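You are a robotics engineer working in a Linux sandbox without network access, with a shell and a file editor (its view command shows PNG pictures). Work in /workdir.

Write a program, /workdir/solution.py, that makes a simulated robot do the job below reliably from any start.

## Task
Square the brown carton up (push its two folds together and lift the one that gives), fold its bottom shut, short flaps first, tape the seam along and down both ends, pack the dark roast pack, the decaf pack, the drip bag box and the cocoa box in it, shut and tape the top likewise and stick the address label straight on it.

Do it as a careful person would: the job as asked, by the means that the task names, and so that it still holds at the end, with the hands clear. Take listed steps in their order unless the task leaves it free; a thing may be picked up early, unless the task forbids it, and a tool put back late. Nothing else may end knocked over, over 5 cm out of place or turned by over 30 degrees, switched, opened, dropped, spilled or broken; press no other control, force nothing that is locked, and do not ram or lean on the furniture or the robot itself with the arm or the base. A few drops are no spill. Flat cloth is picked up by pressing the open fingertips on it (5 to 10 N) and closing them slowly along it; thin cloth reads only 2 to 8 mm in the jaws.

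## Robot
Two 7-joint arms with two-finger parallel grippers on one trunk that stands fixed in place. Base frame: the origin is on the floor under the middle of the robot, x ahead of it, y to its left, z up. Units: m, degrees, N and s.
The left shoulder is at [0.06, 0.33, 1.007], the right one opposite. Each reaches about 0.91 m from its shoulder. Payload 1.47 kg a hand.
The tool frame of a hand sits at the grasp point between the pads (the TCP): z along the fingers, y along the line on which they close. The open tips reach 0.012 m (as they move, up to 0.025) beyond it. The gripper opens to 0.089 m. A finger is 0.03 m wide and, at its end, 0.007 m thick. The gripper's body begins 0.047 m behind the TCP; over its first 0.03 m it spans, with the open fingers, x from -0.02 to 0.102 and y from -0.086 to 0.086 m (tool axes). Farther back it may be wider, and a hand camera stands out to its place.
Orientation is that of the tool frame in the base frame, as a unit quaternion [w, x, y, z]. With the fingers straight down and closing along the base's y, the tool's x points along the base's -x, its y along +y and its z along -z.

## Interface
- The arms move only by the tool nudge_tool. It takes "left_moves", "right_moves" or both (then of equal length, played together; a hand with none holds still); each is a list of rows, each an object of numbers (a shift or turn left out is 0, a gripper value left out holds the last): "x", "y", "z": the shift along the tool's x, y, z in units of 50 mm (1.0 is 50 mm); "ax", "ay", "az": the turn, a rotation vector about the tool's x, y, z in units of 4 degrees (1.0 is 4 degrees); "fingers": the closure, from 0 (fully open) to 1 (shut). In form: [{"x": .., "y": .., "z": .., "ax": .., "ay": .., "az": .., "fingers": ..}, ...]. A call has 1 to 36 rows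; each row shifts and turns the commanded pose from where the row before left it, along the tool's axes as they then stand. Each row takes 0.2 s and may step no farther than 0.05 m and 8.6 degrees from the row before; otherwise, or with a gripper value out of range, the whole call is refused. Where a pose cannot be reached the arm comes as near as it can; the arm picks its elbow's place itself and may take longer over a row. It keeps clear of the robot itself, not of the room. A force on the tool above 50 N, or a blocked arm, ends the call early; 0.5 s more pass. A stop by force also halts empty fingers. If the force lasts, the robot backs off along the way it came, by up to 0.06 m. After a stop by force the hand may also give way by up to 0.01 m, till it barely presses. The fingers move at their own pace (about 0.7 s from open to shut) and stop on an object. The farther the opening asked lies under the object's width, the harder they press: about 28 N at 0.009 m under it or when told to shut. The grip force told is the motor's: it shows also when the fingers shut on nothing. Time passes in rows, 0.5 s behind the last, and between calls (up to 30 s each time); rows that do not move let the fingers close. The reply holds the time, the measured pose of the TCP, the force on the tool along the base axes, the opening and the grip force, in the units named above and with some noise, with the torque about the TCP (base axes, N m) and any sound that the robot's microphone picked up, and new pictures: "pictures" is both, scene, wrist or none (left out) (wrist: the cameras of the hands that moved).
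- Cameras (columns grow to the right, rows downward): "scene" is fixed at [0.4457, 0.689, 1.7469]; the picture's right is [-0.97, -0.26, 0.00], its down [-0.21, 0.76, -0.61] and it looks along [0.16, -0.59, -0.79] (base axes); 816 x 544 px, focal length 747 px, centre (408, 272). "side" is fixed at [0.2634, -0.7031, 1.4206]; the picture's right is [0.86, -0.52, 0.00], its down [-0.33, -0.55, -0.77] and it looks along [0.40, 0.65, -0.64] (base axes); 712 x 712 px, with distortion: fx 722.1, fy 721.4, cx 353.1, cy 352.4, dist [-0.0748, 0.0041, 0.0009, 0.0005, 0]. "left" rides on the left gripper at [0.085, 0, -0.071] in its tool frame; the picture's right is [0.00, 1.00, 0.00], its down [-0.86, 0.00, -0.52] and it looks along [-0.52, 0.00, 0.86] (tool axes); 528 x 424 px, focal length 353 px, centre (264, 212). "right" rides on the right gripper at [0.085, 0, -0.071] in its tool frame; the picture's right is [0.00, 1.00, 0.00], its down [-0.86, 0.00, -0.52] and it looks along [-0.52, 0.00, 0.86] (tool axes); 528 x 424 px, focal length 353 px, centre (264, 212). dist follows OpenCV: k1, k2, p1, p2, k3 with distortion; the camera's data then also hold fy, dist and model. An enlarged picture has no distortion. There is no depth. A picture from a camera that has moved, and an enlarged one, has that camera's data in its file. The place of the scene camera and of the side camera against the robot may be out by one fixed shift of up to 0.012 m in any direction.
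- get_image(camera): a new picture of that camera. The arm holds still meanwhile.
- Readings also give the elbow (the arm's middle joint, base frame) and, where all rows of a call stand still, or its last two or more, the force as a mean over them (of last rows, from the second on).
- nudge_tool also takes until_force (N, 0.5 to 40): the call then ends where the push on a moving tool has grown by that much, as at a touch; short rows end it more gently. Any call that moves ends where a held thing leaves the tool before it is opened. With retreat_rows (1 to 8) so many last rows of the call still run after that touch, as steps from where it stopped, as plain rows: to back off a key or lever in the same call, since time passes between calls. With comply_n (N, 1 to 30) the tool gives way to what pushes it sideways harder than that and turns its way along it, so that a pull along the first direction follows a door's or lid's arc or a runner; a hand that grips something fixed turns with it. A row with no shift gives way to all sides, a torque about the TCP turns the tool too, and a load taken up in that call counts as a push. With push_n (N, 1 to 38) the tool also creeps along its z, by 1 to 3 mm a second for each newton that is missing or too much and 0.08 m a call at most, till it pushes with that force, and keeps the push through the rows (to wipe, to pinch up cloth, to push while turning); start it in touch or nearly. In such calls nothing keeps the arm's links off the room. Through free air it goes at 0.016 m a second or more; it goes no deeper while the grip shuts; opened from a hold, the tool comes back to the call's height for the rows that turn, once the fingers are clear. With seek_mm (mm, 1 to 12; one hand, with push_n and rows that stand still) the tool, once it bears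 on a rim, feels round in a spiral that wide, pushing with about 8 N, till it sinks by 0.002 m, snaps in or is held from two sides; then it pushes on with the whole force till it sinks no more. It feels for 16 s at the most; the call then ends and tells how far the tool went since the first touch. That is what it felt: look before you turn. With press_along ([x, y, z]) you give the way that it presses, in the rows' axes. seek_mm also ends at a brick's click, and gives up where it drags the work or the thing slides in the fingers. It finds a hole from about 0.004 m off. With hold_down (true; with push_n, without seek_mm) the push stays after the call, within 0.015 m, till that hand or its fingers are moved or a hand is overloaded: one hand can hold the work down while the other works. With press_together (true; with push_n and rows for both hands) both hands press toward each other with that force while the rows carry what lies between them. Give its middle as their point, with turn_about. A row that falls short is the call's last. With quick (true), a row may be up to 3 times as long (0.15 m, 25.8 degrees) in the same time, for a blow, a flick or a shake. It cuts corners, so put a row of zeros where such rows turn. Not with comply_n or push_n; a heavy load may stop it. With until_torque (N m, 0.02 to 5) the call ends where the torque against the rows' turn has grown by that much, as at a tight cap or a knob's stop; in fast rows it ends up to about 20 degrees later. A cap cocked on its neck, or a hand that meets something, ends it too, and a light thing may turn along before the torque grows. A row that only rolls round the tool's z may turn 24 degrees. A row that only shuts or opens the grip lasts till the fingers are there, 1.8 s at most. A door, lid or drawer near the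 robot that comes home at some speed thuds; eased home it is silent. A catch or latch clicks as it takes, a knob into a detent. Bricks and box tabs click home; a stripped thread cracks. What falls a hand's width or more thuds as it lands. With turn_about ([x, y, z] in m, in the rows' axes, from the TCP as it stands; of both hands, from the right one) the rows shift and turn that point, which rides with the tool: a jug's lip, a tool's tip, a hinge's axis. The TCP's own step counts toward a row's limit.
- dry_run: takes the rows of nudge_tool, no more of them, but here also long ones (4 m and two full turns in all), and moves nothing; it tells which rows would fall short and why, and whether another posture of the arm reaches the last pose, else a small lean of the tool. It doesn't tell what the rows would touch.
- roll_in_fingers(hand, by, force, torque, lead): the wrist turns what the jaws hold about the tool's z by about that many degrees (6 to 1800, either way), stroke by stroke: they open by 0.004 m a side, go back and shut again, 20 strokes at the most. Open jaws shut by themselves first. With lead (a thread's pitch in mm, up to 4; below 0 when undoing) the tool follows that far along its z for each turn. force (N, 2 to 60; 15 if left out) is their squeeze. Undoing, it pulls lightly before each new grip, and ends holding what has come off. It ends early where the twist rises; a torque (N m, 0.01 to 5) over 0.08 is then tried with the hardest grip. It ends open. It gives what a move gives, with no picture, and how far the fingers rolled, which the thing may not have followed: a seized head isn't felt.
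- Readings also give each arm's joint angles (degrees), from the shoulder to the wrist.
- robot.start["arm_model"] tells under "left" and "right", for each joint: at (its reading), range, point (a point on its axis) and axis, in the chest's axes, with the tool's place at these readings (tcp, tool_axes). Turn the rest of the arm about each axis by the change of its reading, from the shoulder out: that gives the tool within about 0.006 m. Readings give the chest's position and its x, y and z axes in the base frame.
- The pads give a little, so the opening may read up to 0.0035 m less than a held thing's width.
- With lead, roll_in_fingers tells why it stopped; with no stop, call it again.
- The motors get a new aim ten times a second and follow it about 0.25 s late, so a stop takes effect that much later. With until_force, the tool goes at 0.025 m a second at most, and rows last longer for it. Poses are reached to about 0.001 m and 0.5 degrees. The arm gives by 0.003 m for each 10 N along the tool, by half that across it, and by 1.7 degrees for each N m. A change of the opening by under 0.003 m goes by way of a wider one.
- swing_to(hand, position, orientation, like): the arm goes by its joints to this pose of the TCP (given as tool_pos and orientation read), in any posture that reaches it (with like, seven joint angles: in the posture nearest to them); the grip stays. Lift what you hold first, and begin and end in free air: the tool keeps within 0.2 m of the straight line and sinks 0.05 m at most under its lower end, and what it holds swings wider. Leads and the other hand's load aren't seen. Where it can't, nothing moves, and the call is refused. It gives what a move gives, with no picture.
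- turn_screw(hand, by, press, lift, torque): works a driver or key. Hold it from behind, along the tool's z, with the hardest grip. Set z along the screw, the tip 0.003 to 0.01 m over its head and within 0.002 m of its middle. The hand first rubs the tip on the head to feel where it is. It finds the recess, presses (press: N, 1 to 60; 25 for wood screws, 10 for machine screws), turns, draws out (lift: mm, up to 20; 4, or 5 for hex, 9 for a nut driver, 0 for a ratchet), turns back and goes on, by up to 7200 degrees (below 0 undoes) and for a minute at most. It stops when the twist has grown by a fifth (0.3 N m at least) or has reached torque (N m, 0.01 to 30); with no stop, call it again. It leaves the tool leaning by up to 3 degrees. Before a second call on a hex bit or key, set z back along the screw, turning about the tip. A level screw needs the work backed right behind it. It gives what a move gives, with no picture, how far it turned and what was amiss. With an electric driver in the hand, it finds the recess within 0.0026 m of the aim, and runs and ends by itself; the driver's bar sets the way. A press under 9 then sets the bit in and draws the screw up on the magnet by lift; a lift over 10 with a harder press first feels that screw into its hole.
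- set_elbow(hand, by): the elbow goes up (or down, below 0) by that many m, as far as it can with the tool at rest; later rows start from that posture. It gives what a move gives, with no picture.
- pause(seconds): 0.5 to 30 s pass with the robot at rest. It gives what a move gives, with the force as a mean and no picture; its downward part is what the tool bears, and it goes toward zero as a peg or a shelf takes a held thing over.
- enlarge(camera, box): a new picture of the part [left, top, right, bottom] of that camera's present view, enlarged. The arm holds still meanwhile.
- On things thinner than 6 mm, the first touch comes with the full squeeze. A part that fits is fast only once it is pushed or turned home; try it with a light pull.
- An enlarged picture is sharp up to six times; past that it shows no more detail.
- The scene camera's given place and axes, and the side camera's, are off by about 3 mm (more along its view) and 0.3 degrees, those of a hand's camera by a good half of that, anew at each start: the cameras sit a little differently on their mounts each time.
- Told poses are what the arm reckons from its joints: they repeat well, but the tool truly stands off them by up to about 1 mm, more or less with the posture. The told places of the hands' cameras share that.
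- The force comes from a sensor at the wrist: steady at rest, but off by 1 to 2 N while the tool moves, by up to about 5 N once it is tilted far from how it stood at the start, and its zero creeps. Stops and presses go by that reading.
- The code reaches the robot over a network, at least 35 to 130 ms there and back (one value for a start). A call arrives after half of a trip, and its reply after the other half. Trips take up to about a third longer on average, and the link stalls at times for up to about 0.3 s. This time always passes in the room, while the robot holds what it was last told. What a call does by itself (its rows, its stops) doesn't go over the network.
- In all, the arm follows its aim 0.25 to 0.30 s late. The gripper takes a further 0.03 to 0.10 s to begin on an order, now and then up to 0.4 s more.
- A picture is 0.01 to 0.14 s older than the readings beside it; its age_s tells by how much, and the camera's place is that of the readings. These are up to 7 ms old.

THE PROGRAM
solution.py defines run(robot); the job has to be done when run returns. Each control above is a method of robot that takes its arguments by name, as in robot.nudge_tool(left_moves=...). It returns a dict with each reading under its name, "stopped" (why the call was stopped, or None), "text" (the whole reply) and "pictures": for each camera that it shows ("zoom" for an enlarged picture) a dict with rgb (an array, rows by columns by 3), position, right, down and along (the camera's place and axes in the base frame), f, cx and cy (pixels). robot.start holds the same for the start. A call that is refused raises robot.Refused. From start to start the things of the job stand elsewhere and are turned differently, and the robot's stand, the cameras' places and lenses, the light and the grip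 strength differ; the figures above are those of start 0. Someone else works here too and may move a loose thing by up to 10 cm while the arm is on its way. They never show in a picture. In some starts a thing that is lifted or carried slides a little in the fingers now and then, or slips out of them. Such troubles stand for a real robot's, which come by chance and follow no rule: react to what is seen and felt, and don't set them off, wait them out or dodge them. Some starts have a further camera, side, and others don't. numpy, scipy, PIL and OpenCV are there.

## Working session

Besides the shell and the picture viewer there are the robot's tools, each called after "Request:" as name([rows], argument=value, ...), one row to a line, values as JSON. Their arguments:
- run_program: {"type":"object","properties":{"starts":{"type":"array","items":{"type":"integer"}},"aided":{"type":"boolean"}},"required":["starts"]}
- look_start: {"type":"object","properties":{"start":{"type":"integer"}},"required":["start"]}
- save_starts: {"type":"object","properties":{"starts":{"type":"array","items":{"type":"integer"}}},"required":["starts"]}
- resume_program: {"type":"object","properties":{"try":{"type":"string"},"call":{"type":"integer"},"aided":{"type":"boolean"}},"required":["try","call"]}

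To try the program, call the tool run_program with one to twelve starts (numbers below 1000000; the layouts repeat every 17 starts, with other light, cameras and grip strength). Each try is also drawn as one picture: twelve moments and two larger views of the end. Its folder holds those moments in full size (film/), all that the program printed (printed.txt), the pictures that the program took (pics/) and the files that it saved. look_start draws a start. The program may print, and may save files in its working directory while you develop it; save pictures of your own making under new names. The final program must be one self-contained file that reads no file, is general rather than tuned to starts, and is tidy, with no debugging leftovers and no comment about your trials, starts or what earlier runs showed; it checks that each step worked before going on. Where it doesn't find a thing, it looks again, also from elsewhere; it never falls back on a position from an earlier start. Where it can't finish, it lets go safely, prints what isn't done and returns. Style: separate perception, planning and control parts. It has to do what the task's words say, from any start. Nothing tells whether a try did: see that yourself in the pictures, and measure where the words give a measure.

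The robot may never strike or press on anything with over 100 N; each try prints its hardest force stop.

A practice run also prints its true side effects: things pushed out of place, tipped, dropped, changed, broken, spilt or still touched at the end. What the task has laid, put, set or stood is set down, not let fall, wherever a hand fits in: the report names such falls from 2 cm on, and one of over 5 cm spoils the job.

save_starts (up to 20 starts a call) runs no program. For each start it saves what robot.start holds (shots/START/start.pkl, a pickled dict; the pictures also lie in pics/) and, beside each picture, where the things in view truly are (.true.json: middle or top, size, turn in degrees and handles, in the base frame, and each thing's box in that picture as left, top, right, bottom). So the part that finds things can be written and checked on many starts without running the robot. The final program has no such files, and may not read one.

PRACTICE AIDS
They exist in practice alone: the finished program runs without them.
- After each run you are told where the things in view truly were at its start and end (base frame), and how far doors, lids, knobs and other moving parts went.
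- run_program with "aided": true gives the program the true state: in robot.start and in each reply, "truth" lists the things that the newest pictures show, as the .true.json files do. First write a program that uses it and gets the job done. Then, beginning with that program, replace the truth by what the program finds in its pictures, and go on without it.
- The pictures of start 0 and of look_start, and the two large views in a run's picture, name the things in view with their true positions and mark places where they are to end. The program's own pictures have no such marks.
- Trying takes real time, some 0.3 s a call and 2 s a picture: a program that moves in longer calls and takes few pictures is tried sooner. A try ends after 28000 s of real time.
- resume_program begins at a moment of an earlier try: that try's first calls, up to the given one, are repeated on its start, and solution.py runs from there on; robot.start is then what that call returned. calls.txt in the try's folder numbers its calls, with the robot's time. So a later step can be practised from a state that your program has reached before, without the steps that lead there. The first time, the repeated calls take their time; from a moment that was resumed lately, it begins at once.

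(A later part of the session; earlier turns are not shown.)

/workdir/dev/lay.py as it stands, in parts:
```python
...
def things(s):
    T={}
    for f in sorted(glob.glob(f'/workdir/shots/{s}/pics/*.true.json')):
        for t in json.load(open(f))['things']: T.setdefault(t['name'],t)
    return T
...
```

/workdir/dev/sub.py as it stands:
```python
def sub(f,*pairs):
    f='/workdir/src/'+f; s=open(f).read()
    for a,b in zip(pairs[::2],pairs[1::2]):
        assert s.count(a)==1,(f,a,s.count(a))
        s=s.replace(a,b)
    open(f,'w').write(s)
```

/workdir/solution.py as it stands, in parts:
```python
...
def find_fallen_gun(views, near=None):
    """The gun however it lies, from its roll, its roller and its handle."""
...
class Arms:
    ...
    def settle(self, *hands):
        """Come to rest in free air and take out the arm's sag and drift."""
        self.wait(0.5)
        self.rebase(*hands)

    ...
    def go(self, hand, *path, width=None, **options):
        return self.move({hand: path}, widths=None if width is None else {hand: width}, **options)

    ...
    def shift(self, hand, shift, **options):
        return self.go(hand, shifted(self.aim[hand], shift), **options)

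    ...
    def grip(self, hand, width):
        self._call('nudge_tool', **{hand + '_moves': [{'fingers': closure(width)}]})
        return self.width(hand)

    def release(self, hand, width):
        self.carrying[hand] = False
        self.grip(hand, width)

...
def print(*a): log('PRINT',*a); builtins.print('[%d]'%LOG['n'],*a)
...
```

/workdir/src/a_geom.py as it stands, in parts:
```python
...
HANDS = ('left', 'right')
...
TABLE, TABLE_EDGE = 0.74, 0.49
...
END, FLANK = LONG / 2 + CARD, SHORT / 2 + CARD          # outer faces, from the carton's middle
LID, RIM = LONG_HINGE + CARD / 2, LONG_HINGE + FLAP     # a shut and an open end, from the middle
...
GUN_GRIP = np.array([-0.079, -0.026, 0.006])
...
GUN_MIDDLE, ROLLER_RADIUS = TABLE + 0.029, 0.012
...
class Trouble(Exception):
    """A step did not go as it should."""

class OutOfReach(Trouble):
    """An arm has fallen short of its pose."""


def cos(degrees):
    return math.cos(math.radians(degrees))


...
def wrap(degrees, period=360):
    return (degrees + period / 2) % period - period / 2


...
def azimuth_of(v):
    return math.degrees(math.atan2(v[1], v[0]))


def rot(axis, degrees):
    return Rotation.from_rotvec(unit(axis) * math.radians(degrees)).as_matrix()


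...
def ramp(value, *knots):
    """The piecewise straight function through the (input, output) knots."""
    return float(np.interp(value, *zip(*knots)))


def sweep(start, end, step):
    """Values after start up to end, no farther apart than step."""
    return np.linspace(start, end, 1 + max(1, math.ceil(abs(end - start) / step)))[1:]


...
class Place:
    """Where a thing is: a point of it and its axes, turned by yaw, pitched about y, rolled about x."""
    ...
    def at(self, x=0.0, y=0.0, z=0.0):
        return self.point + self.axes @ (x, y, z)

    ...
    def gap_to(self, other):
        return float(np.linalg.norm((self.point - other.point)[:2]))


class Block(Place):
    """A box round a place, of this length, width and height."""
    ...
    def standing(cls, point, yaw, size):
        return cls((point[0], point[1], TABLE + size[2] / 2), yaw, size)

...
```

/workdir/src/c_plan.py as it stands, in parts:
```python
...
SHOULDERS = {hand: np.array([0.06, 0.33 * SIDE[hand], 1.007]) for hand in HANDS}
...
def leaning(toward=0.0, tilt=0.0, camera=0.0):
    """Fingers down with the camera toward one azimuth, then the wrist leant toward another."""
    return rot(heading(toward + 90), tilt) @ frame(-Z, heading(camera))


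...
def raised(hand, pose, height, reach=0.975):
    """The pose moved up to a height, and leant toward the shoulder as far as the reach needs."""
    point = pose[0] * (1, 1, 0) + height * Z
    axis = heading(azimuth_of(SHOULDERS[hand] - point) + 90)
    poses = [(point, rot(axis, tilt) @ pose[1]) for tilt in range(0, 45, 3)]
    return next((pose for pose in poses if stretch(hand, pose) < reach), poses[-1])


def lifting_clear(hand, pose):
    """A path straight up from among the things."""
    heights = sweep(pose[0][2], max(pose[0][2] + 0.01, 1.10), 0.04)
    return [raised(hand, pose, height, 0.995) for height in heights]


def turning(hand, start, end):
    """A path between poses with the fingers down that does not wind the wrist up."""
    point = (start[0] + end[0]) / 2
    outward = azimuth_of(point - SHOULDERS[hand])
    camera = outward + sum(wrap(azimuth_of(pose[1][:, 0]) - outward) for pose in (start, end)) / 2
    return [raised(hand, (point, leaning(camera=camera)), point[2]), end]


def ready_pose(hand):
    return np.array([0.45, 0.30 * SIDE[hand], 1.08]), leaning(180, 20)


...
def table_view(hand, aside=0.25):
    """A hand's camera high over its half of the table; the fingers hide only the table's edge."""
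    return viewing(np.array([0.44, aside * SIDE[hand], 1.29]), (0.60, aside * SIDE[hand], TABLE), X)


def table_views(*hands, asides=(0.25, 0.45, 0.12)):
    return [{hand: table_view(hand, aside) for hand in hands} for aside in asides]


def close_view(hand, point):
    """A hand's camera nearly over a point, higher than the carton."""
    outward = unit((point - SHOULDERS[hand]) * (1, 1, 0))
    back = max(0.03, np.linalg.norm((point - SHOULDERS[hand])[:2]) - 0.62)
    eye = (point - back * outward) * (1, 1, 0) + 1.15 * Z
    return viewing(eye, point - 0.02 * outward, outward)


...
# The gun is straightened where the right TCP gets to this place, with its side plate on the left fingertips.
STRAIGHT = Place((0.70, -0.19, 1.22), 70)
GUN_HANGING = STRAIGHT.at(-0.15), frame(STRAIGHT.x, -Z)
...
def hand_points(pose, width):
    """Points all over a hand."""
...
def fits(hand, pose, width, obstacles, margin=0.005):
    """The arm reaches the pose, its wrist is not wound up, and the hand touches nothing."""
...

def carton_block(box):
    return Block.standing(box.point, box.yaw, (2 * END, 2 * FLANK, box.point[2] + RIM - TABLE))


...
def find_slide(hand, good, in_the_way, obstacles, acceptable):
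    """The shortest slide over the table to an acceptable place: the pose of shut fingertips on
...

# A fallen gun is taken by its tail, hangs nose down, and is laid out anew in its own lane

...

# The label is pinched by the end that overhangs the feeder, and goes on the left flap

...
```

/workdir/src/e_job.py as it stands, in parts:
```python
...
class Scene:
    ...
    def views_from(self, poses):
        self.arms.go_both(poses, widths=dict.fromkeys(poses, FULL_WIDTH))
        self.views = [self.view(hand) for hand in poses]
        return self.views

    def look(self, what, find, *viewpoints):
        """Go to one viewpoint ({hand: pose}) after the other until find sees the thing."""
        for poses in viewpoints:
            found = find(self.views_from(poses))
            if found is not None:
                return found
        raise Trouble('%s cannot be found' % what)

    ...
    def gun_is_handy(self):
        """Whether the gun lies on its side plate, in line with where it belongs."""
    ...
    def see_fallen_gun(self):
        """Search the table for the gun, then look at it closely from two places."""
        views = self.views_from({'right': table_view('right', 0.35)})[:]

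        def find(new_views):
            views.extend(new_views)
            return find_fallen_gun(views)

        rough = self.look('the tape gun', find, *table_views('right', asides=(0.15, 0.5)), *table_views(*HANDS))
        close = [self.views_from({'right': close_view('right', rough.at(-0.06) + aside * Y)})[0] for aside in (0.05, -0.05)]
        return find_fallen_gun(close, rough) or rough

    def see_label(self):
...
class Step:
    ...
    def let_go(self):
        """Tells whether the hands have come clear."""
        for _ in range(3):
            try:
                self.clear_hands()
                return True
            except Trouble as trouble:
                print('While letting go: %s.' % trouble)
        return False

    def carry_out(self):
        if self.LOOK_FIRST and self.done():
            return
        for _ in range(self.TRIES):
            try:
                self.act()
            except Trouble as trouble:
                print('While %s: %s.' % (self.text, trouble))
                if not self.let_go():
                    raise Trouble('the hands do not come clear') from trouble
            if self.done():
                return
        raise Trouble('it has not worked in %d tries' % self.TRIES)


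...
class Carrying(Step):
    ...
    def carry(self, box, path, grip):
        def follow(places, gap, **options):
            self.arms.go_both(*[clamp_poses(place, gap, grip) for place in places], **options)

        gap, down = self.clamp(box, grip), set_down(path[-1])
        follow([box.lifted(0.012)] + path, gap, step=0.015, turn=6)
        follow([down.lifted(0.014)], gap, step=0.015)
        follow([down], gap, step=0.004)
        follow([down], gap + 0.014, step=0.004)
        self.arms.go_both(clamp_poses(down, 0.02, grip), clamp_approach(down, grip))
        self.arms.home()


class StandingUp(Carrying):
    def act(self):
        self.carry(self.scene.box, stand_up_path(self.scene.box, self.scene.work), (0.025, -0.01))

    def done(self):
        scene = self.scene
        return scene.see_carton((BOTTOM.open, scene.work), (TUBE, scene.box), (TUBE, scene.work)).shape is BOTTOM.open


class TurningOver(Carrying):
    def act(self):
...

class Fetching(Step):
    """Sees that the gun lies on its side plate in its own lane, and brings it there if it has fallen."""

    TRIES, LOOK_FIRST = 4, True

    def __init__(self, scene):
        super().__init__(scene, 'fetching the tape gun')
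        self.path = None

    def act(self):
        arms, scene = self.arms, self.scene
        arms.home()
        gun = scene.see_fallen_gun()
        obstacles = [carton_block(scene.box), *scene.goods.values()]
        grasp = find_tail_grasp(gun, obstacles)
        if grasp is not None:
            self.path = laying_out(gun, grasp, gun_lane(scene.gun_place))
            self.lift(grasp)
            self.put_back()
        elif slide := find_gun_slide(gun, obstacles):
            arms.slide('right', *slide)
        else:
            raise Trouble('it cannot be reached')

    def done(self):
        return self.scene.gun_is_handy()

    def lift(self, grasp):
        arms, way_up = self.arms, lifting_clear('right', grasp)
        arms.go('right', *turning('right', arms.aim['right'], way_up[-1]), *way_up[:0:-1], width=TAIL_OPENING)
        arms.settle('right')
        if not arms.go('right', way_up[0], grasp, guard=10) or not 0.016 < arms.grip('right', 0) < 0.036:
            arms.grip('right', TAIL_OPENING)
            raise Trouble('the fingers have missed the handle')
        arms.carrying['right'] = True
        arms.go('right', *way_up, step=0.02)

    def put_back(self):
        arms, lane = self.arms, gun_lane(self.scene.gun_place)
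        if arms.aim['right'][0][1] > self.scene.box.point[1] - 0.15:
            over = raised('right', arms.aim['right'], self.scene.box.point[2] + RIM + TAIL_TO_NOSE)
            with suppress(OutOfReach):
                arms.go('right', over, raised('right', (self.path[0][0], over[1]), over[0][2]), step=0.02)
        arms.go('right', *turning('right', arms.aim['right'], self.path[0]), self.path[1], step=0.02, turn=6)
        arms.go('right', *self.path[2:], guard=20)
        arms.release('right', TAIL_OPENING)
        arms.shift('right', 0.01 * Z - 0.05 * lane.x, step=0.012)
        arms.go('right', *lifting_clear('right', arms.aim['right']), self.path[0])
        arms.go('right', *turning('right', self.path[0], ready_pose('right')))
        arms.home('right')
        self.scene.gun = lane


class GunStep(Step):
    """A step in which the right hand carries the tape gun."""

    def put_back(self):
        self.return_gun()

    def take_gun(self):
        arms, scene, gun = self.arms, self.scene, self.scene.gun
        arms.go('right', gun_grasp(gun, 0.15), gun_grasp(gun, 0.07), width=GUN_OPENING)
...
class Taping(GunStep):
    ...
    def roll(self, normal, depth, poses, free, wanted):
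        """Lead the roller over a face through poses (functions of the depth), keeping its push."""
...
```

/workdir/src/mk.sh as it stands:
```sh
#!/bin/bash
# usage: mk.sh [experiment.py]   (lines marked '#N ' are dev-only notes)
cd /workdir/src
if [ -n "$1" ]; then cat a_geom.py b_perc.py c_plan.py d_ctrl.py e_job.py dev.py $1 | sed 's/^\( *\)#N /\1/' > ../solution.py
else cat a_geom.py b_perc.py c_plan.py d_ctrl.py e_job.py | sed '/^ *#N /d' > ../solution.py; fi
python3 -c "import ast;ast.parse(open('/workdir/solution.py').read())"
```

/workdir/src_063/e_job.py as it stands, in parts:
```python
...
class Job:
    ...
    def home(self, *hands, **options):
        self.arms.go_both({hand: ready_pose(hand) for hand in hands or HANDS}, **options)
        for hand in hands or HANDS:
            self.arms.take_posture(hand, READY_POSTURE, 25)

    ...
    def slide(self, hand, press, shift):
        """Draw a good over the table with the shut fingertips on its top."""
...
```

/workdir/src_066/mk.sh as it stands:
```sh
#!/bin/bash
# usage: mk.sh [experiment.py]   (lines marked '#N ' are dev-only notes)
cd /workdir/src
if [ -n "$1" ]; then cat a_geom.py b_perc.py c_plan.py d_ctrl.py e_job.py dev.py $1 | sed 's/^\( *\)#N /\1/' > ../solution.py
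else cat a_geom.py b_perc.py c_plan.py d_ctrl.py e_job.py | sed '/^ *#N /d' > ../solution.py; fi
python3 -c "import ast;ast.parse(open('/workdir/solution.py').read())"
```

```bash
cd /workdir && cat src/b_perc.py
```

```text
# ----------------------------------------------------------------------------------------------
# Perception: things are found by colour, and placed by fitting the outline of a model of them
# ----------------------------------------------------------------------------------------------
# Each colour: its hue, how far the hue may be off, and the least and the most saturation.
COLOURS = {'card': (32, 8, 0.27, 0.62), 'tape': (29, 7, 0.58, 1.0), 'carton': (31, 8, 0.27, 1.0),
           'red': (3, 13, 0.2, 1.0), 'green': (136, 32, 0.16, 1.0), 'blue': (217, 16, 0.3, 1.0),
           'yellow': (42, 5.5, 0.52, 1.0), 'gun': (13, 23, 0.56, 1.0)}
GOOD_COLOURS = dict(zip(GOODS, ('red', 'green', 'blue', 'yellow')))


class View:
    """A picture from a hand's camera. Grey is how the table looks to that camera."""

    def __init__(self, picture, width, grey=None):
        self.eye, self.focal = np.array(picture['position']), picture['f']
        self.axes = np.column_stack([picture[name] for name in ('right', 'down', 'along')])
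        self.centre = np.array([picture['cx'], picture['cy']]) - 0.5
        rgb = cv2.GaussianBlur(np.asarray(picture['rgb'], np.float32), (0, 0), 0.8)
        self.clear = self._past_fingers(rgb.shape[:2], width)
        self.grey = self._table_grey(rgb) if grey is None else grey
        self.rgb = (rgb / self.grey).astype(np.float32)
        self.hue, self.saturation, self.value = cv2.split(cv2.cvtColor(self.rgb, cv2.COLOR_RGB2HSV))
        self.shares = {}

    def _past_fingers(self, shape, width):
        clear = np.ones(shape, np.uint8)
        outline = [(-0.002, tip_length(width) + 0.003), (0.016, tip_length(width) + 0.003), (0.032, -0.012),
                   (0.05, -0.045), (-0.012, -0.045)]
        for side in (-1, 1):
            points = [(x, side * (width / 2 + y), z) for x in (-0.02, 0.02) for y, z in outline]
            rays = (points - CAMERA_POINT) @ CAMERA_AXES
            pixels = rays[:, :2] / rays[:, 2:] * self.focal + self.centre
            cv2.fillConvexPoly(clear, cv2.convexHull(pixels.astype(np.int32)), 0)
        return clear

    def _table_grey(self, rgb):
        spots = [(x, y, TABLE) for x in np.linspace(0.52, 0.84, 17) for y in np.linspace(-0.6, 0.55, 58)]
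        pixels = self.project(np.array(spots))
        colours = self.sample(rgb, pixels[self.shows(pixels)])
        return np.median(colours[np.ptp(colours, axis=1) < 0.27 * colours.max(1)], 0)

    def without(self, points):
        """The view but for the part that a convex thing with these corners hides."""
        view = copy(self)
        view.clear = cv2.fillConvexPoly(self.clear.copy(), cv2.convexHull(self.project(points).astype(np.int32)), 0)
        return view

    def project(self, points):
        rays = (points - self.eye) @ self.axes
        return rays[..., :2] / np.maximum(rays[..., 2:], 0.01) * self.focal + self.centre

    def on_plane(self, pixels, height):
        rays = np.column_stack([(pixels - self.centre) / self.focal, np.ones(len(pixels))]) @ self.axes.T
        return self.eye + rays * (height - self.eye[2]) / np.minimum(rays[:, 2:], -0.01)

    @staticmethod
    def sample(image, pixels):
        shape = pixels.shape[:-1] + image.shape[2:]
        if not pixels.size:
            return np.zeros(shape)
        maps = pixels.astype(np.float32).reshape(len(pixels), -1, 2)
        return cv2.remap(image, maps, None, cv2.INTER_LINEAR).reshape(shape)

    def shows(self, pixels):
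        return self.sample(self.clear, pixels) > 0

    def share(self, colour):
        """How much each pixel is of this colour, from 0 to 1."""
        if colour not in self.shares:
            if colour == 'white':
                margins = [(self.value - 1.4) / 0.5, (0.2 - self.saturation) / 0.1]
            else:
                hue, spread, least, most = COLOURS[colour]
                margins = [(1 - np.abs(wrap(self.hue - hue)) / spread) * 2, (self.saturation - least) / 0.14,
                           (most + 0.05 - self.saturation) / 0.1, (self.value - 0.1) / 0.1]
            self.shares[colour] = (np.clip(np.min(margins, 0) + 0.5, 0, 1) * self.clear).astype(np.float32)
        return self.shares[colour]

    def cover(self, colour, points):
        """The share of this colour at those of the points that the view shows."""
        pixels = self.project(np.array(points))
        return self.sample(self.share(colour), pixels[self.shows(pixels)])

    def patches(self, colour, height, least, most, thinnest=1):
        """The patches of a colour over the table, each as points at this height, that have an
        area between least and most; the largest come first. Thinnest is in pixels."""
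        mask = cv2.morphologyEx((self.share(colour) > 0.5).astype(np.uint8), cv2.MORPH_CLOSE, np.ones((3, 3), np.uint8))
        mask = cv2.morphologyEx(mask, cv2.MORPH_OPEN, np.ones((thinnest, thinnest), np.uint8))
        found = []
        for contour in cv2.findContours(mask, cv2.RETR_EXTERNAL, cv2.CHAIN_APPROX_SIMPLE)[0]:
            if len(contour) > 3:
                points = self.on_plane(cv2.convexHull(contour)[:, 0], height)
                area, (x, y, _) = cv2.contourArea(points[:, :2].astype(np.float32)), points.mean(0)
                if least < area < most and 0.42 < x < 1.02 and abs(y) < 0.76:
                    found.append((area, points))
        return [points for _, points in sorted(found, key=lambda patch: -patch[0])[:4]]


def bounds(points):
    """The middle, and the azimuth of the long side, of the least rectangle round level points."""
    middle, (first, second), angle = cv2.minAreaRect((points[:, :2] * 1000).astype(np.float32))
    return middle[0] / 1000, middle[1] / 1000, angle + (90 if second > first else 0)


def outline_samples(view, solids):
    """Spots along the common outline of convex solids: the weights that make each of them from
    the solids' corners, and the outward normals in the picture."""
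    corners = view.project(np.concatenate(solids))
    firsts = np.cumsum([0] + [len(solid) for solid in solids])
    hulls = [first + cv2.convexHull(corners[first:last].astype(np.float32), returnPoints=False)[:, 0]
             for first, last in zip(firsts, firsts[1:])]
    edges = [(corners[hull], np.roll(corners[hull], -1, 0) - corners[hull]) for hull in hulls]
    outward = [along[:, ::-1] * (1, -1) / (1e-9 + np.linalg.norm(along, axis=1)[:, None]) for _, along in edges]
    weights, normals, identity = [], [], np.eye(len(corners))
    spacing = max(3, np.ptp(np.clip(corners, 0, 530), axis=0).max() / 40)
    for hull, (_, along), out in zip(hulls, edges, outward):
        for start, end, length, normal in zip(hull, np.roll(hull, -1), np.linalg.norm(along, axis=1), out):
            count = min(100, round(length / spacing))
            t = (np.arange(count)[:, None] + 0.5) / max(count, 1)
            weights.append((1 - t) * identity[start] + t * identity[end])
            normals.append(np.tile(normal, (count, 1)))
    weights, normals = np.concatenate(weights), np.concatenate(normals)
    pixels = view.project(weights @ np.concatenate(solids))
    keep = view.shows(pixels + 4 * normals) & view.shows(pixels - 4 * normals)
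    for (starts, _), out in zip(edges, outward):
        for beyond in (1.5, 4):
            keep &= ((pixels + beyond * normals) @ out.T - (starts * out).sum(1)).max(1) > 0
    return weights[keep], normals[keep], pixels[keep]


def edge_offsets(view, colour, pixels, normals, reach):
    """How far along each normal the colour ends, and whether it clearly does."""
    steps = np.arange(-reach - 3, reach + 4)
    lines = pixels[:, None] + steps[:, None] * normals[:, None]
    share, rgb = view.sample(view.share(colour), lines), np.sqrt(view.sample(view.rgb, lines))
    fall = (share[:, :-6] + share[:, 1:-5] - share[:, 5:-1] - share[:, 6:]) / 2
    change = np.linalg.norm(rgb[:, 2:] - rgb[:, :-2], axis=2)
    strength = np.maximum(fall, 0) * np.sqrt(change[:, 2:-2]) * view.shows(lines[:, 6:])
    rows, best = np.arange(len(pixels)), (strength / (1 + (steps[3:-3] / reach) ** 2 / 2)).argmax(1)
    before, peak, after = (change[rows, best + k] for k in (1, 2, 3))
    fine = np.clip((after - before) / np.maximum(2 * (2 * peak - before - after), 1e-3), -1, 1)
    return best - reach + fine, (fall[rows, best] > 0.35) & (strength[rows, best] > 0)


def fit_outline(views, colour, model, start, slack, reaches=(10, 5, 3)):
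    """Move the model's values from start until its outline follows the colour's edge; slack is how
    far each may be off. Gives the values and the share of the outline that is borne out."""
    start, slack = np.array(start, float), np.array(slack, float)
    values, change, support = start, np.zeros(len(start)), 0.0
    for reach in reaches:
        marks, count = [], 0
        for view in views:
            weights, normals, pixels = outline_samples(view, model(values))
            count += len(pixels)
            if len(pixels):
                offsets, clear = edge_offsets(view, colour, pixels, normals, reach)
                marks.append((view, weights[clear], normals[clear], (pixels + offsets[:, None] * normals)[clear]))
        if sum(len(mark[1]) for mark in marks) < 20:
            return values, 0.0

        def misses(scaled):
            moved = np.concatenate(model(start + scaled * slack))
            return np.concatenate([((view.project(weights @ moved) - edges) * normals).sum(1)
                                   for view, weights, normals, edges in marks] + [scaled])

        fit = least_squares(misses, change, loss='cauchy', f_scale=reach / 3, max_nfev=10)
        values, change = start + fit.x * slack, fit.x
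        corners = np.concatenate(model(values))
        allowed = np.concatenate([1.0 + 0.0025 * view.focal / np.linalg.norm(weights @ corners - view.eye, axis=1)
                                  for view, weights, _, _ in marks])
        support = float((np.abs(fit.fun[:-len(start)]) < allowed).sum() / count)
    return values, support


def best_fit(fits, least):
    """The values of the best of several fits, or None if even that is poor."""
    values, support = max(fits, key=lambda fit: fit[1], default=(None, 0))
    return values if support > least else None


PLACE_SLACK = (0.05, 0.05, 40)


def find_block(views, colour, size, height, starts, rounding=0.0):
    def model(values):
        return [Block((*values[:2], height), values[2], np.subtract(size, rounding)).corners()]

    fits = [fit_outline(views, colour, model, start, PLACE_SLACK) for start in starts]
    return [(Block((*values[:2], height), values[2], size), support) for values, support in fits]


def flat_solids(values):
    """The flat carton: its walls, the flaps on its left and the thicker ones on its right."""
    flat = Place((*values[:2], TABLE), values[2])
    return [Block(flat.at(0, y, z), flat.yaw, size).corners()
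            for y, z, size in ((-0.0015, 0.004, (2 * LONG_HINGE, 0.411, 0.006)), (0.0997, 0.004, (0.301, 0.199, 0.006)),
                               (-0.0967, 0.008, (0.302, 0.213, 0.008)))]


def find_flat(views):
    patches = [patch for view in views for patch in view.patches('card', TABLE + 0.008, 0.02, 0.2, 21)
               if patch[:, 0].mean() > TABLE_EDGE and abs(patch[:, 1].mean()) < 0.5]
    if not patches:
        return None
    starts = [bounds(points) for points in [np.concatenate(patches)] + patches]
    values = best_fit([fit_outline(views, 'card', flat_solids, (x, y, wrap(yaw, 90)), PLACE_SLACK)
                       for x, y, yaw in starts], 0.6)
    return None if values is None else Block.standing(values, values[2], (2 * RIM, LONG + SHORT + CARD, 0.012))


def find_good(views, name, near=None, floors=(TABLE,)):
    """The good, on whichever face it lies; most likely it is as expected or on its broad face."""
    colour, (length, width, height) = GOOD_COLOURS[name], GOODS[name]
    rounding = (0.0035, 0.0025, 0.001) if 'pack' in name else 0.001
    starts = [bounds(patch) for view in views for patch in view.patches(colour, floors[0] + 0.03, 0.0015, 0.03)]
    starts = [(x, y, yaw + turn) for x, y, yaw in starts for turn in (0, 60, 120)]
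    guesses = [] if near is None else [(near.size, near.point[2], [(*near.point[:2], near.yaw)], 0.15)]
    for size, bonus in (((length, width, height), 0.1), ((length, height, width), 0), ((width, height, length), 0)):
        guesses += [(size, floor + size[2] / 2, starts, bonus) for floor in floors]
    fits = []
    for *guess, bonus in guesses:
        if best_fit(fits, 0.87) is None:
            fits += [(good, support + bonus) for good, support in find_block(views, colour, *guess, rounding)]
    return best_fit(fits, 0.65)


def find_label(views, height=FEEDER_TOP):
    """The label, lying level at this height; its x points away from the robot."""
    starts = [bounds(patch) for view in views for patch in view.patches('white', height, 0.007, 0.014)]
    label = best_fit(find_block(views, 'white', (LABEL_LENGTH, LABEL_WIDTH, 0.0004), height, starts), 0.6)
    return None if label is None else Place(label.point, wrap(label.yaw, 180))


DISC = np.array([heading(azimuth) for azimuth in range(0, 360, 15)])
GUN_HANDLE = Block((-0.124, GUN_GRIP[1], 0), 0, (0.128, 0.02, 0.03))


def gun_solids(values):
    """The red parts of a gun that lies on its side plate: the hub of its roll and its handle."""
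    gun = Place((*values[:2], GUN_MIDDLE), values[2])
    return [0.0376 * DISC + gun.at(-0.0018, 0.0011, 0.028), gun.point + GUN_HANDLE.corners() @ gun.axes.T]


def find_gun(views, near=None):
    starts = [] if near is None else [(*near.point[:2], near.yaw)]
    for view in views:
        for patch in view.patches('red', GUN_MIDDLE + 0.028, 0.003, 0.006):
            places = [Place((*bounds(patch)[:2], GUN_MIDDLE + 0.015), yaw) for yaw in range(-180, 180, 6)]
            handles = [[place.at(x, GUN_GRIP[1]) for x in sweep(-0.06, -0.18, 0.01)] for place in places]
            gun = places[np.argmax([view.cover('red', handle).sum() for handle in handles])]
            starts.append((*gun.point[:2], gun.yaw))
    values = best_fit([fit_outline(views, 'red', gun_solids, start, PLACE_SLACK) for start in starts], 0.6)
    return None if values is None else Place((*values[:2], GUN_MIDDLE), values[2])


# How the gun can come to rest: the height of its roll's middle, its pitch and its roll.
GUN_RESTS = ((0.029, 0, 0), (0.027, 0, 180), (0.054, -21, -90), (0.054, 50, -90), (0.058, -7, 90))
GUN_PARTS = [np.concatenate([middle + radius * DISC + side * 0.024 * Z for side in (-1, 1)])
             for middle, radius in ((0 * X, 0.054), (GUN_ROLLER, ROLLER_RADIUS))] + [GUN_HANDLE.corners()]
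PLATE_CORNERS = np.array([(x, y, -0.028) for x, y in ((-0.074, 0.018), (0.033, 0.015), (0.118, -0.06), (-0.074, -0.04))])


def find_fallen_gun(views, near=None):
    """The gun however it lies, from its roll, its roller and its handle."""
    def model(values):
        gun = Place(values[:3], *values[3:])
        return [gun.point + part @ gun.axes.T for part in GUN_PARTS]

    def handle_seen(gun):
        return sum(view.cover('red', [gun.at(x, GUN_GRIP[1]) for x in sweep(-0.08, -0.18, 0.01)]).sum() for view in views)

    def fit(start):
        slack = 0.05, 0.05, 0.01, 40, 8, 8
        values, _ = fit_outline(views, 'gun', model, start, slack, (24, 12))
        gun = Place(values[:3], *values[3:])
        plate = gun.point + PLATE_CORNERS @ gun.axes.T
        past_plate = [view.without(plate) if (view.eye - plate[0]) @ gun.z < 0 else view for view in views]
        return fit_outline(past_plate, 'gun', model, values, slack, (8, 5, 3))

    starts = [] if near is None else [(*near.point, near.yaw, near.pitch, near.roll)]
    for height, *turns in GUN_RESTS:
        rolls = [bounds(patch)[:2] for view in views for patch in view.patches('gun', TABLE + height, 0.002, 0.04, 11)]
        tries = [(x, y, TABLE + height, yaw, *turns) for x, y in rolls for yaw in range(-180, 180, 8)]
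        starts += sorted(tries, key=lambda values: -handle_seen(Place(values[:3], *values[3:])))[:4]
    values = best_fit(map(fit, starts), 0.55)
    return None if values is None else Place(values[:3], *values[3:])


class Shape:
    """A state of the carton: the height of its middle, the angle of its lower flaps, and those of
    the upper ones (the left long, the right long and both short flaps)."""

    SLACK = {0: 2, 51: 8, 90: 0}        # how far a flap that is open, sprung back or shut may be off

    def __init__(self, middle, lower, left, right, short, lying=False):
        self.middle, self.lower, self.lying = TABLE + middle, lower, lying
        self.upper = left, right, short, short
        self.slack = [self.SLACK[angle] for angle in self.upper]

    def solids(self, values):
        x, y, yaw, skew = values[:4]
        if self.lying:
            short, axis = heading(yaw + 90), -heading(yaw)
            long = Z * cos(skew) - short * sin(skew)
        else:
            long, short, axis = heading(yaw), heading(yaw + 90 + skew), Z
        middle = np.array([x, y, self.middle])
        solids = [middle + SIGNS @ (long * END, short * FLANK, axis * LONG_HINGE)]
        walls = [(side * out, along * (length / 2 - 0.002), side * out * (across + CARD) / 2, hinge)
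                 for out, along, length, across, hinge in ((short, long, LONG, SHORT, LONG_HINGE),
                                                           (long, short, SHORT, LONG, SHORT_HINGE)) for side in (1, -1)]
        for up, angles in ((axis, values[4:]), (-axis, [self.lower] * 4)):
            for (out, half, wall, hinge), angle in zip(walls, angles):
                flap = (up * cos(angle) - out * sin(angle)) * FLAP / 2
                face = (up * sin(angle) + out * cos(angle)) * CARD / 2
                solids.append(middle + wall + up * hinge + flap + SIGNS @ (half, flap, face))
        return solids


class Opening:
    """The bottom or the top of the carton: the shapes that it goes through while it faces up."""

    def __init__(self, name, middle, lower):
        self.name = name
        self.open, self.half_folded = Shape(middle, lower, 0, 0, 0), Shape(middle, lower, 0, 51, 90)
        self.folded, self.shut = Shape(middle, lower, 51, 51, 90), Shape(middle, lower, 90, 90, 90)


TUBE = Shape(END, 0, 0, 0, 0, lying=True)
BOTTOM, TOP = Opening('bottom', RIM, 0), Opening('top', LID, 90)


class Carton(Place):
    """The carton as seen: skew is how far its walls are off square, and flaps holds the angle of
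    the upper long flap on each hand's side."""

    def __init__(self, shape, values):
        super().__init__((*values[:2], shape.middle), values[2], -90 if shape.lying else 0)
        self.shape, self.skew, self.flaps = shape, values[3], dict(zip(HANDS, values[4:]))


def find_carton(views, guesses):
    """The carton, from guesses (shape, place) of which the first is the likeliest."""
    fits = []
    for shift in [0 * X] + [0.07 * heading(azimuth) for azimuth in range(0, 360, 60)]:
        for rank, (shape, near) in enumerate(guesses):
            start, slack = (*(near.point + shift)[:2], near.yaw, 0, *shape.upper), (0.05, 0.05, 20, 10, *shape.slack)
            values, support = fit_outline(views, 'carton', shape.solids, start, slack, (30, 16, 8, 4, 3))
            fits.append((Carton(shape, values), support - 0.08 * (rank > 0)))
        if best_fit(fits, 0.78) is not None:
            break
    return best_fit(fits, 0.55)


CLEAR_TAPE, FAINT_TAPE = 0.2, 0.025      # least contrasts of tape, and of tape seen under glare


def strip_contrast(view, start, end, across):
    """How much a strip differs in tint from the card on both sides of it, in its poorest third."""
    def tint(offset):
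        logs = np.log(view.sample(view.rgb, view.project(np.linspace(start, end, 24) + offset * across)) + 0.02)
        return (logs - logs.mean(1, keepdims=True)).reshape(3, 8, 3).mean(1)

    card = (tint(-0.045) + tint(0.045)) / 2
    return min(np.linalg.norm(tint(offset) - card, axis=1).min() for offset in (-0.008, 0.008))


def tape_on_seam(box, view):
    return strip_contrast(view, box.at(-0.1, 0, LID), box.at(0.1, 0, LID), box.y)


def tape_on_leg(box, view, end, up=1):
    """The contrast of tape on an end wall, next to its upper or lower edge."""
    return strip_contrast(view, box.at(end * END, 0, up * (LID - 0.014)), box.at(end * END, 0, up * (LID - 0.036)), box.y)
```

```bash
cd /workdir && cp -r src src_069 && cat > /tmp/p1.py <<'EOF'
from sub import sub
sub('a_geom.py',
'''class OutOfReach(Trouble):
    """An arm has fallen short of its pose."""
''',
'''class OutOfReach(Trouble):
    """An arm has fallen short of its pose."""


class GivenUp(Exception):
    """More tries at a step are of no use."""
''')
s=open('/workdir/src/c_plan.py').read()
a=s.index('# A fallen gun is taken by its tail'); b=s.index('# The label is pinched by the end')
new='''# A fallen gun is taken by its handle and laid out anew in its own lane

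GUN_NOSE, FETCH_OPENING = 0.118, 0.066
HIDING_PLACES = np.array([(0.82, -0.1, TABLE), (0.68, -0.65, TABLE)])      # behind the carton, and far right


def in_lane(gun, place):
    return abs((gun.point - place.point) @ place.y) < 0.06 and abs(wrap(gun.yaw - place.yaw)) < 30


def on_plate(gun):
    return gun.z[2] > 0.7


def on_edge(gun):
    return abs(gun.z[2]) < 0.7


def handle_spot(gun):
    """A gun that has to be turned over is held by its tail, so that it hangs nose down."""
    return np.array([-0.095 if on_plate(gun) else -0.16, GUN_GRIP[1], 0.0])


def roll_block(gun):
    return Block(gun.point, gun.yaw, (0.09, 0.09, 0.108 if on_edge(gun) else 0.058))


def find_handle_grasp(gun, obstacles):
    """The squarest and most upright free grasp across the handle, or None."""
    spot, along = gun.at(*handle_spot(gun)), azimuth_of(gun.z if on_edge(gun) else gun.y) + 90
    turns = product(range(-30, 31, 15), range(-45, 46, 9), (0, 180))
    for twist, tilt, about in sorted(turns, key=lambda turn: 2 * abs(turn[0]) + abs(turn[1])):
        axes = leaning(along + twist, tilt, along + twist + about)
        back = max(0, TABLE + 0.003 - hand_points((spot, axes), 0.03)[:, 2].min()) / cos(tilt)
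        grasp = spot - back * axes[:, 2], axes
        if back < 0.021 and fits('right', grasp, FETCH_OPENING, obstacles + [roll_block(gun)]):
            return grasp
    return None


def find_gun_slide(gun, obstacles):
    """A good long slide by its roll that frees the gun's handle and keeps its nose on the table, or None."""
    def free(roll):
        there = Place(roll.point, gun.yaw, gun.pitch, gun.roll)
        return (there.gap_to(gun) > 0.055 and there.at(GUN_NOSE)[0] > TABLE_EDGE
                and find_handle_grasp(there, obstacles) is not None)

    return find_slide('right', roll_block(gun), obstacles, obstacles, free)


def gun_lane(place):
    """Where a fetched gun is laid: in line with its place, near the robot, and a little aslant so
    that the wrist can take it either way round."""
    point = place.at((0.69 - place.point[0]) / place.x[0])
    return Place(point, max(place.yaw, azimuth_of(point - 0.16 * X - SHOULDERS['right']) + 22, 4))


class Laying:
    """The right hand's poses that lay a fetched gun in its lane: the nose is set on the table, and
    the handle comes down round it. The hand is turned so that the side plate ends underneath; a gun
    that is held by its flanks is tipped toward the plate at the end."""

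    def __init__(self, gun, grasp, lane):
        outward = grasp[1][:, 1] @ (gun.z if on_edge(gun) else -gun.y) > 0
        self.lane, self.camera = lane, lane.yaw + (0 if outward else 180)
        self.length = GUN_NOSE - handle_spot(gun)[0]
        self.steepest, self.lean = (50, 0) if on_plate(gun) else (90, 62)
        self.rest, self.tip, aside = (0.075, -40, -0.04) if on_edge(gun) else (0.038, 0, 0)
        self.nose = lane.at(GUN_NOSE, GUN_GRIP[1] + aside, TABLE - GUN_MIDDLE)

    def pose(self, slope, radius):
        axes = leaning(self.lane.yaw + 180, ramp(slope, (0, 0), (60, self.lean)), self.camera)
        point = Place(self.nose, self.lane.yaw, slope).at(-radius, 0, self.rest * cos(slope))
        return point, rot(self.lane.x, ramp(slope, (0, self.tip), (25, 0))) @ axes

    def hanging(self, gap):
        return self.pose(self.steepest, self.length + gap)

    def above(self):
        return raised('right', (self.lane.at(-0.08), leaning(camera=self.camera)), self.hanging(0.08)[0][2], 0.93)

    def arc(self, start):
        radius = np.linalg.norm(start[0] - self.nose)
        return [self.pose(slope, radius) for slope in sweep(self.steepest, 0, 6)]


'''
open('/workdir/src/c_plan.py','w').write(s[:a]+new+s[b:])
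sub('c_plan.py','STRAIGHT = Place((0.70, -0.19, 1.22), 70)','STRAIGHT = Place((0.635, -0.19, 1.22), 70)',
'''def carton_block(box):
    return Block.standing(box.point, box.yaw, (2 * END, 2 * FLANK, box.point[2] + RIM - TABLE))''',
'''def carton_block(box, top=RIM):
    return Block.standing(box.point, box.yaw, (2 * END, 2 * FLANK, box.point[2] + top - TABLE))''')
s=open('/workdir/src/e_job.py').read()
a=s.index('class Fetching(Step):'); b=s.index('class GunStep(Step):')
new='''class Fetching(Step):
    """Sees that the gun lies on its side plate in its own lane, and brings it there if it has fallen."""

    TRIES, LOOK_FIRST = 6, True

    def __init__(self, scene):
        super().__init__(scene, 'fetching the tape gun')
        self.laying = None

    def act(self):
        arms, scene = self.arms, self.scene
        gun = scene.see_fallen_gun()
        obstacles = [carton_block(scene.box, LID + 0.05), *scene.goods.values()]
        grasp = find_handle_grasp(gun, obstacles)
        if grasp is not None:
            self.laying = Laying(gun, grasp, gun_lane(scene.gun_place))
            self.lift(grasp)
            self.put_back()
        elif slide := find_gun_slide(gun, obstacles):
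            arms.slide('right', *slide)
        else:
            raise Trouble('it cannot be reached')

    def done(self):
        return self.scene.gun_is_handy()

    def lift(self, grasp):
        arms, way_up = self.arms, lifting_clear('right', grasp, self.laying.above()[0][2])
        arms.go('right', *turning('right', arms.aim['right'], way_up[-1]), *way_up[:0:-1], width=FETCH_OPENING)
        arms.settle('right')
        if not arms.go('right', way_up[0], grasp, guard=10) or not 0.016 < arms.grip('right', 0) < 0.036:
            arms.grip('right', FETCH_OPENING)
            raise Trouble('the fingers have missed the handle')
        arms.carrying['right'] = True
        arms.go('right', *way_up, step=0.02)

    def put_back(self):
        arms, laying, box = self.arms, self.laying, self.scene.box
        with suppress(OutOfReach):
            if arms.aim['right'][0][1] > box.point[1] - 0.15:
                over = raised('right', arms.aim['right'], box.point[2] + RIM + laying.length)
                arms.go('right', over, raised('right', (laying.above()[0], over[1]), over[0][2]), step=0.02)
        with suppress(OutOfReach):
            arms.go('right', *turning('right', arms.aim['right'], laying.above()), step=0.02, turn=6)
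        with suppress(OutOfReach):
            arms.go('right', laying.hanging(0.07), step=0.02, turn=6)
            arms.go('right', laying.hanging(-0.03), guard=5)
            arms.go('right', *laying.arc(arms.aim['right']), guard=20)
        arms.release('right', FETCH_OPENING)
        self.scene.gun = laying.lane
        arms.shift('right', 0.01 * Z - 0.05 * laying.lane.x, step=0.012)
        arms.go('right', *lifting_clear('right', arms.aim['right']))
        arms.go('right', *turning('right', arms.aim['right'], ready_pose('right')))
        arms.home('right')


'''
open('/workdir/src/e_job.py','w').write(s[:a]+new+s[b:])
sub('c_plan.py','''def lifting_clear(hand, pose):
    """A path straight up from among the things."""
    heights = sweep(pose[0][2], max(pose[0][2] + 0.01, 1.10), 0.04)''','''def lifting_clear(hand, pose, top=1.10):
    """A path straight up from among the things."""
    heights = sweep(pose[0][2], max(pose[0][2] + 0.01, top), 0.04)''')
sub('e_job.py','''        views = self.views_from({'right': table_view('right', 0.35)})[:]

        def find(new_views):
            views.extend(new_views)
            return find_fallen_gun(views)

        rough = self.look('the tape gun', find, *table_views('right', asides=(0.15, 0.5)), *table_views(*HANDS))
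        close = [self.views_from({'right': close_view('right', rough.at(-0.06) + aside * Y)})[0] for aside in (0.05, -0.05)]
        return find_fallen_gun(close, rough) or rough
''','''        self.arms.home()
        views = self.views_from({'right': table_view('right', 0.35)})[:]

        def find(new_views):
            views.extend(new_views)
            return find_fallen_gun(views) or find_fallen_gun(new_views)

        rough = self.look('the tape gun', find, *table_views('right', asides=(0.15, 0.5)),
                          *[{'right': close_view('right', point)} for point in HIDING_PLACES], *table_views(*HANDS))
        close = [self.views_from({'right': close_view('right', rough.at(-0.06) + aside * Y)})[0] for aside in (0.05, -0.05)]
        self.arms.home()
        return find_fallen_gun(close, rough) or rough
''',
'''                    raise Trouble('the hands do not come clear') from trouble''',
'''                    raise GivenUp('the hands do not come clear') from trouble''',
'''        raise Trouble('it has not worked in %d tries' % self.TRIES)''',
'''        raise GivenUp('%s has not worked in %d tries' % (self.text, self.TRIES))''',
'''        except Trouble as trouble:
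            print('Gave up %s: %s.' % (step.text, trouble))''',
'''        except (Trouble, GivenUp) as trouble:
            print('Gave up %s: %s.' % (step.text, trouble))''')
EOF
PYTHONPATH=dev python3 /tmp/p1.py && src/mk.sh && python3 dev/lint.py 2>&1 | grep -v 'unused local\|foreign'; grep -n "TAIL" solution.py
```

```text
UNDEFINED self in top
UNDEFINED depth in top
unused globals ['middle', 'radius', 'run']
unused attrs []
long lines [1851, 2029] lines 2095
```

View /workdir/start0/pics/000_scene.png

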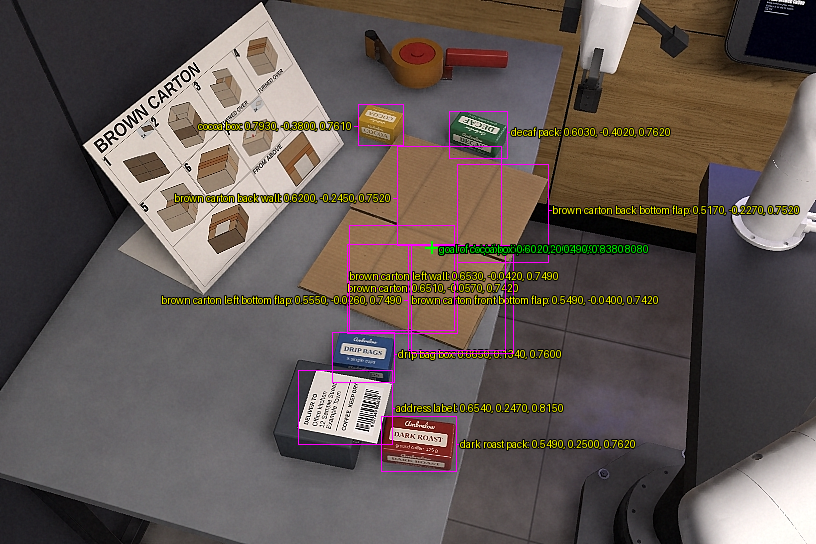

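```bash
cd /workdir && cat > /tmp/p2.py <<'EOF'
from sub import sub
sub('e_job.py','''        with suppress(OutOfReach):
            arms.go('right', laying.hanging(0.07), step=0.02, turn=6)
            arms.go('right', laying.hanging(-0.03), guard=5)
            arms.go('right', *laying.arc(arms.aim['right']), guard=20)
''','''        arms.go('right', laying.hanging(0.07), step=0.02, turn=6)
        arms.go('right', laying.hanging(-0.03), guard=5)
        arms.go('right', *laying.arc(arms.aim['right']), guard=20)
''')
EOF
PYTHONPATH=dev python3 /tmp/p2.py && src/mk.sh && cat dev/k.py | head -90; cat src/x12.py; sed -n '1851p;2029p' solution.py
```

```text
import pickle
for f in ('a_geom','c_plan'): exec(open(f'/workdir/src/{f}.py').read())
Rot=Rotation
exec(open('/workdir/dev/kin.py').read())
np.set_printoptions(precision=3,suppress=True,linewidth=200)
S=pickle.load(open('/workdir/shots/7/start.pkl','rb'))
K={h:Kin(S['arm_model'][h],np.array(S['chest position'])) for h in HANDS}
def near(h,pose,like):
    k=K[h]; like=np.radians(like); q,e=k.ik(*pose,like,200)
    for _ in range(60):
        pp,RR,P,A=k.chain(q); J=np.vstack([np.cross(A,pp-P).T,0.3*A.T]); n=np.linalg.svd(J)[2][-1]
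        q,e=k.ik(*pose,q-n*np.clip(n@(q-like)*0.5,-.2,.2))
    return np.degrees(q),e
def follow(h,q,path,show=True):
    k=K[h]; q=np.radians(q); p0,R0=k.chain(q)[:2]; out=[]
    for p,R in path:
        w=Rot.from_matrix(R0.T@R).as_rotvec(); n=int(max(np.linalg.norm(p-p0)/0.01,np.linalg.norm(w)/0.04))+1; worst=0
        for t in np.linspace(0,1,n+1)[1:]:
            q,e=k.ik(p0+t*(p-p0),R0@Rot.from_rotvec(t*w).as_matrix(),q); worst=max(worst,e)
        p0,R0=p,R; out.append(np.degrees(q))
        if show: print(np.round(p,3),np.round(np.degrees(q)).astype(int),'el',k.chain(q)[2][3],'ERR %.3f'%worst if worst>1e-3 else '')
    return out
def swing(h,q0,q1):
    for t in np.linspace(0,1,7):
        p,R=K[h].chain(np.radians(np.add(q0,t*np.subtract(q1,q0))))[:2]; print('  sw',p,'z',R[:,2],'x',R[:,0])
import random
def gun_truth():
    t=T['red tape gun']; return '%s yaw %.0f tilt %.0f'%(fm(np.array(t['centre'])*1000,0),t['yaw'],t['tilt'])
def drops(scene,n):
    arms=scene.arms; rnd=random.Random(int(scene.gun.point[0]*1e6))
    for i in range(n):
        st=Taping(scene,BOTTOM)
        try:
            Fetching(scene).carry_out(); st.take_gun()
            kind=rnd.choice(['way','hang','straight','return','tilt'])
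            if kind=='way': arms.go('right',GUN_WAYPOINT); goal=GUN_HANGING
            elif kind=='hang': arms.go('right',GUN_WAYPOINT,GUN_HANGING); goal=shifted(GUN_HANGING,0.05*X)
            elif kind=='straight': st.straighten_gun(); arms.home('left'); goal=GUN_RETURN
            elif kind=='return': st.straighten_gun(); arms.home('left'); arms.go('right',GUN_RETURN); goal=gun_lifted(scene.gun_place)
            else:
                goal=(np.array([0.66,-0.36,1.05]),leaning(rnd.uniform(-180,-60),rnd.uniform(30,80),rnd.uniform(-60,60))); arms.go('right',GUN_WAYPOINT,goal)
            if kind!='tilt':
                cut=arms._cut_up({'right':[goal]},0.04,8)['right']; arms.go('right',*cut[:rnd.randint(1,len(cut))])
            arms.release('right',FULL_WIDTH); arms.wait(2); arms.picture('scene')
            print('DROP',i,kind,'from',fm(arms.pose('right')[0]*1000,0),'->',gun_truth())
            st.let_go()
            Fetching(scene).carry_out(); arms.picture('scene'); print('   fetched',gun_truth())
        except Trouble as e:
            print('   FAILED',e); st.let_go(); return
    Tidying(scene,'tidy').carry_out(); arms.picture('scene'); print('tidy',gun_truth())
def run(robot):
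    _note(robot.start); scene=Scene(Arms(robot)); Survey(scene,'survey').carry_out(); Squaring(scene).make_room(); scene.arms.home()
    scene.box=Carton(TOP.shut,(*scene.work.point[:2],WORK_YAW,0,90,90))
    drops(scene,4)

        arms.grip('left', 0.008)
```

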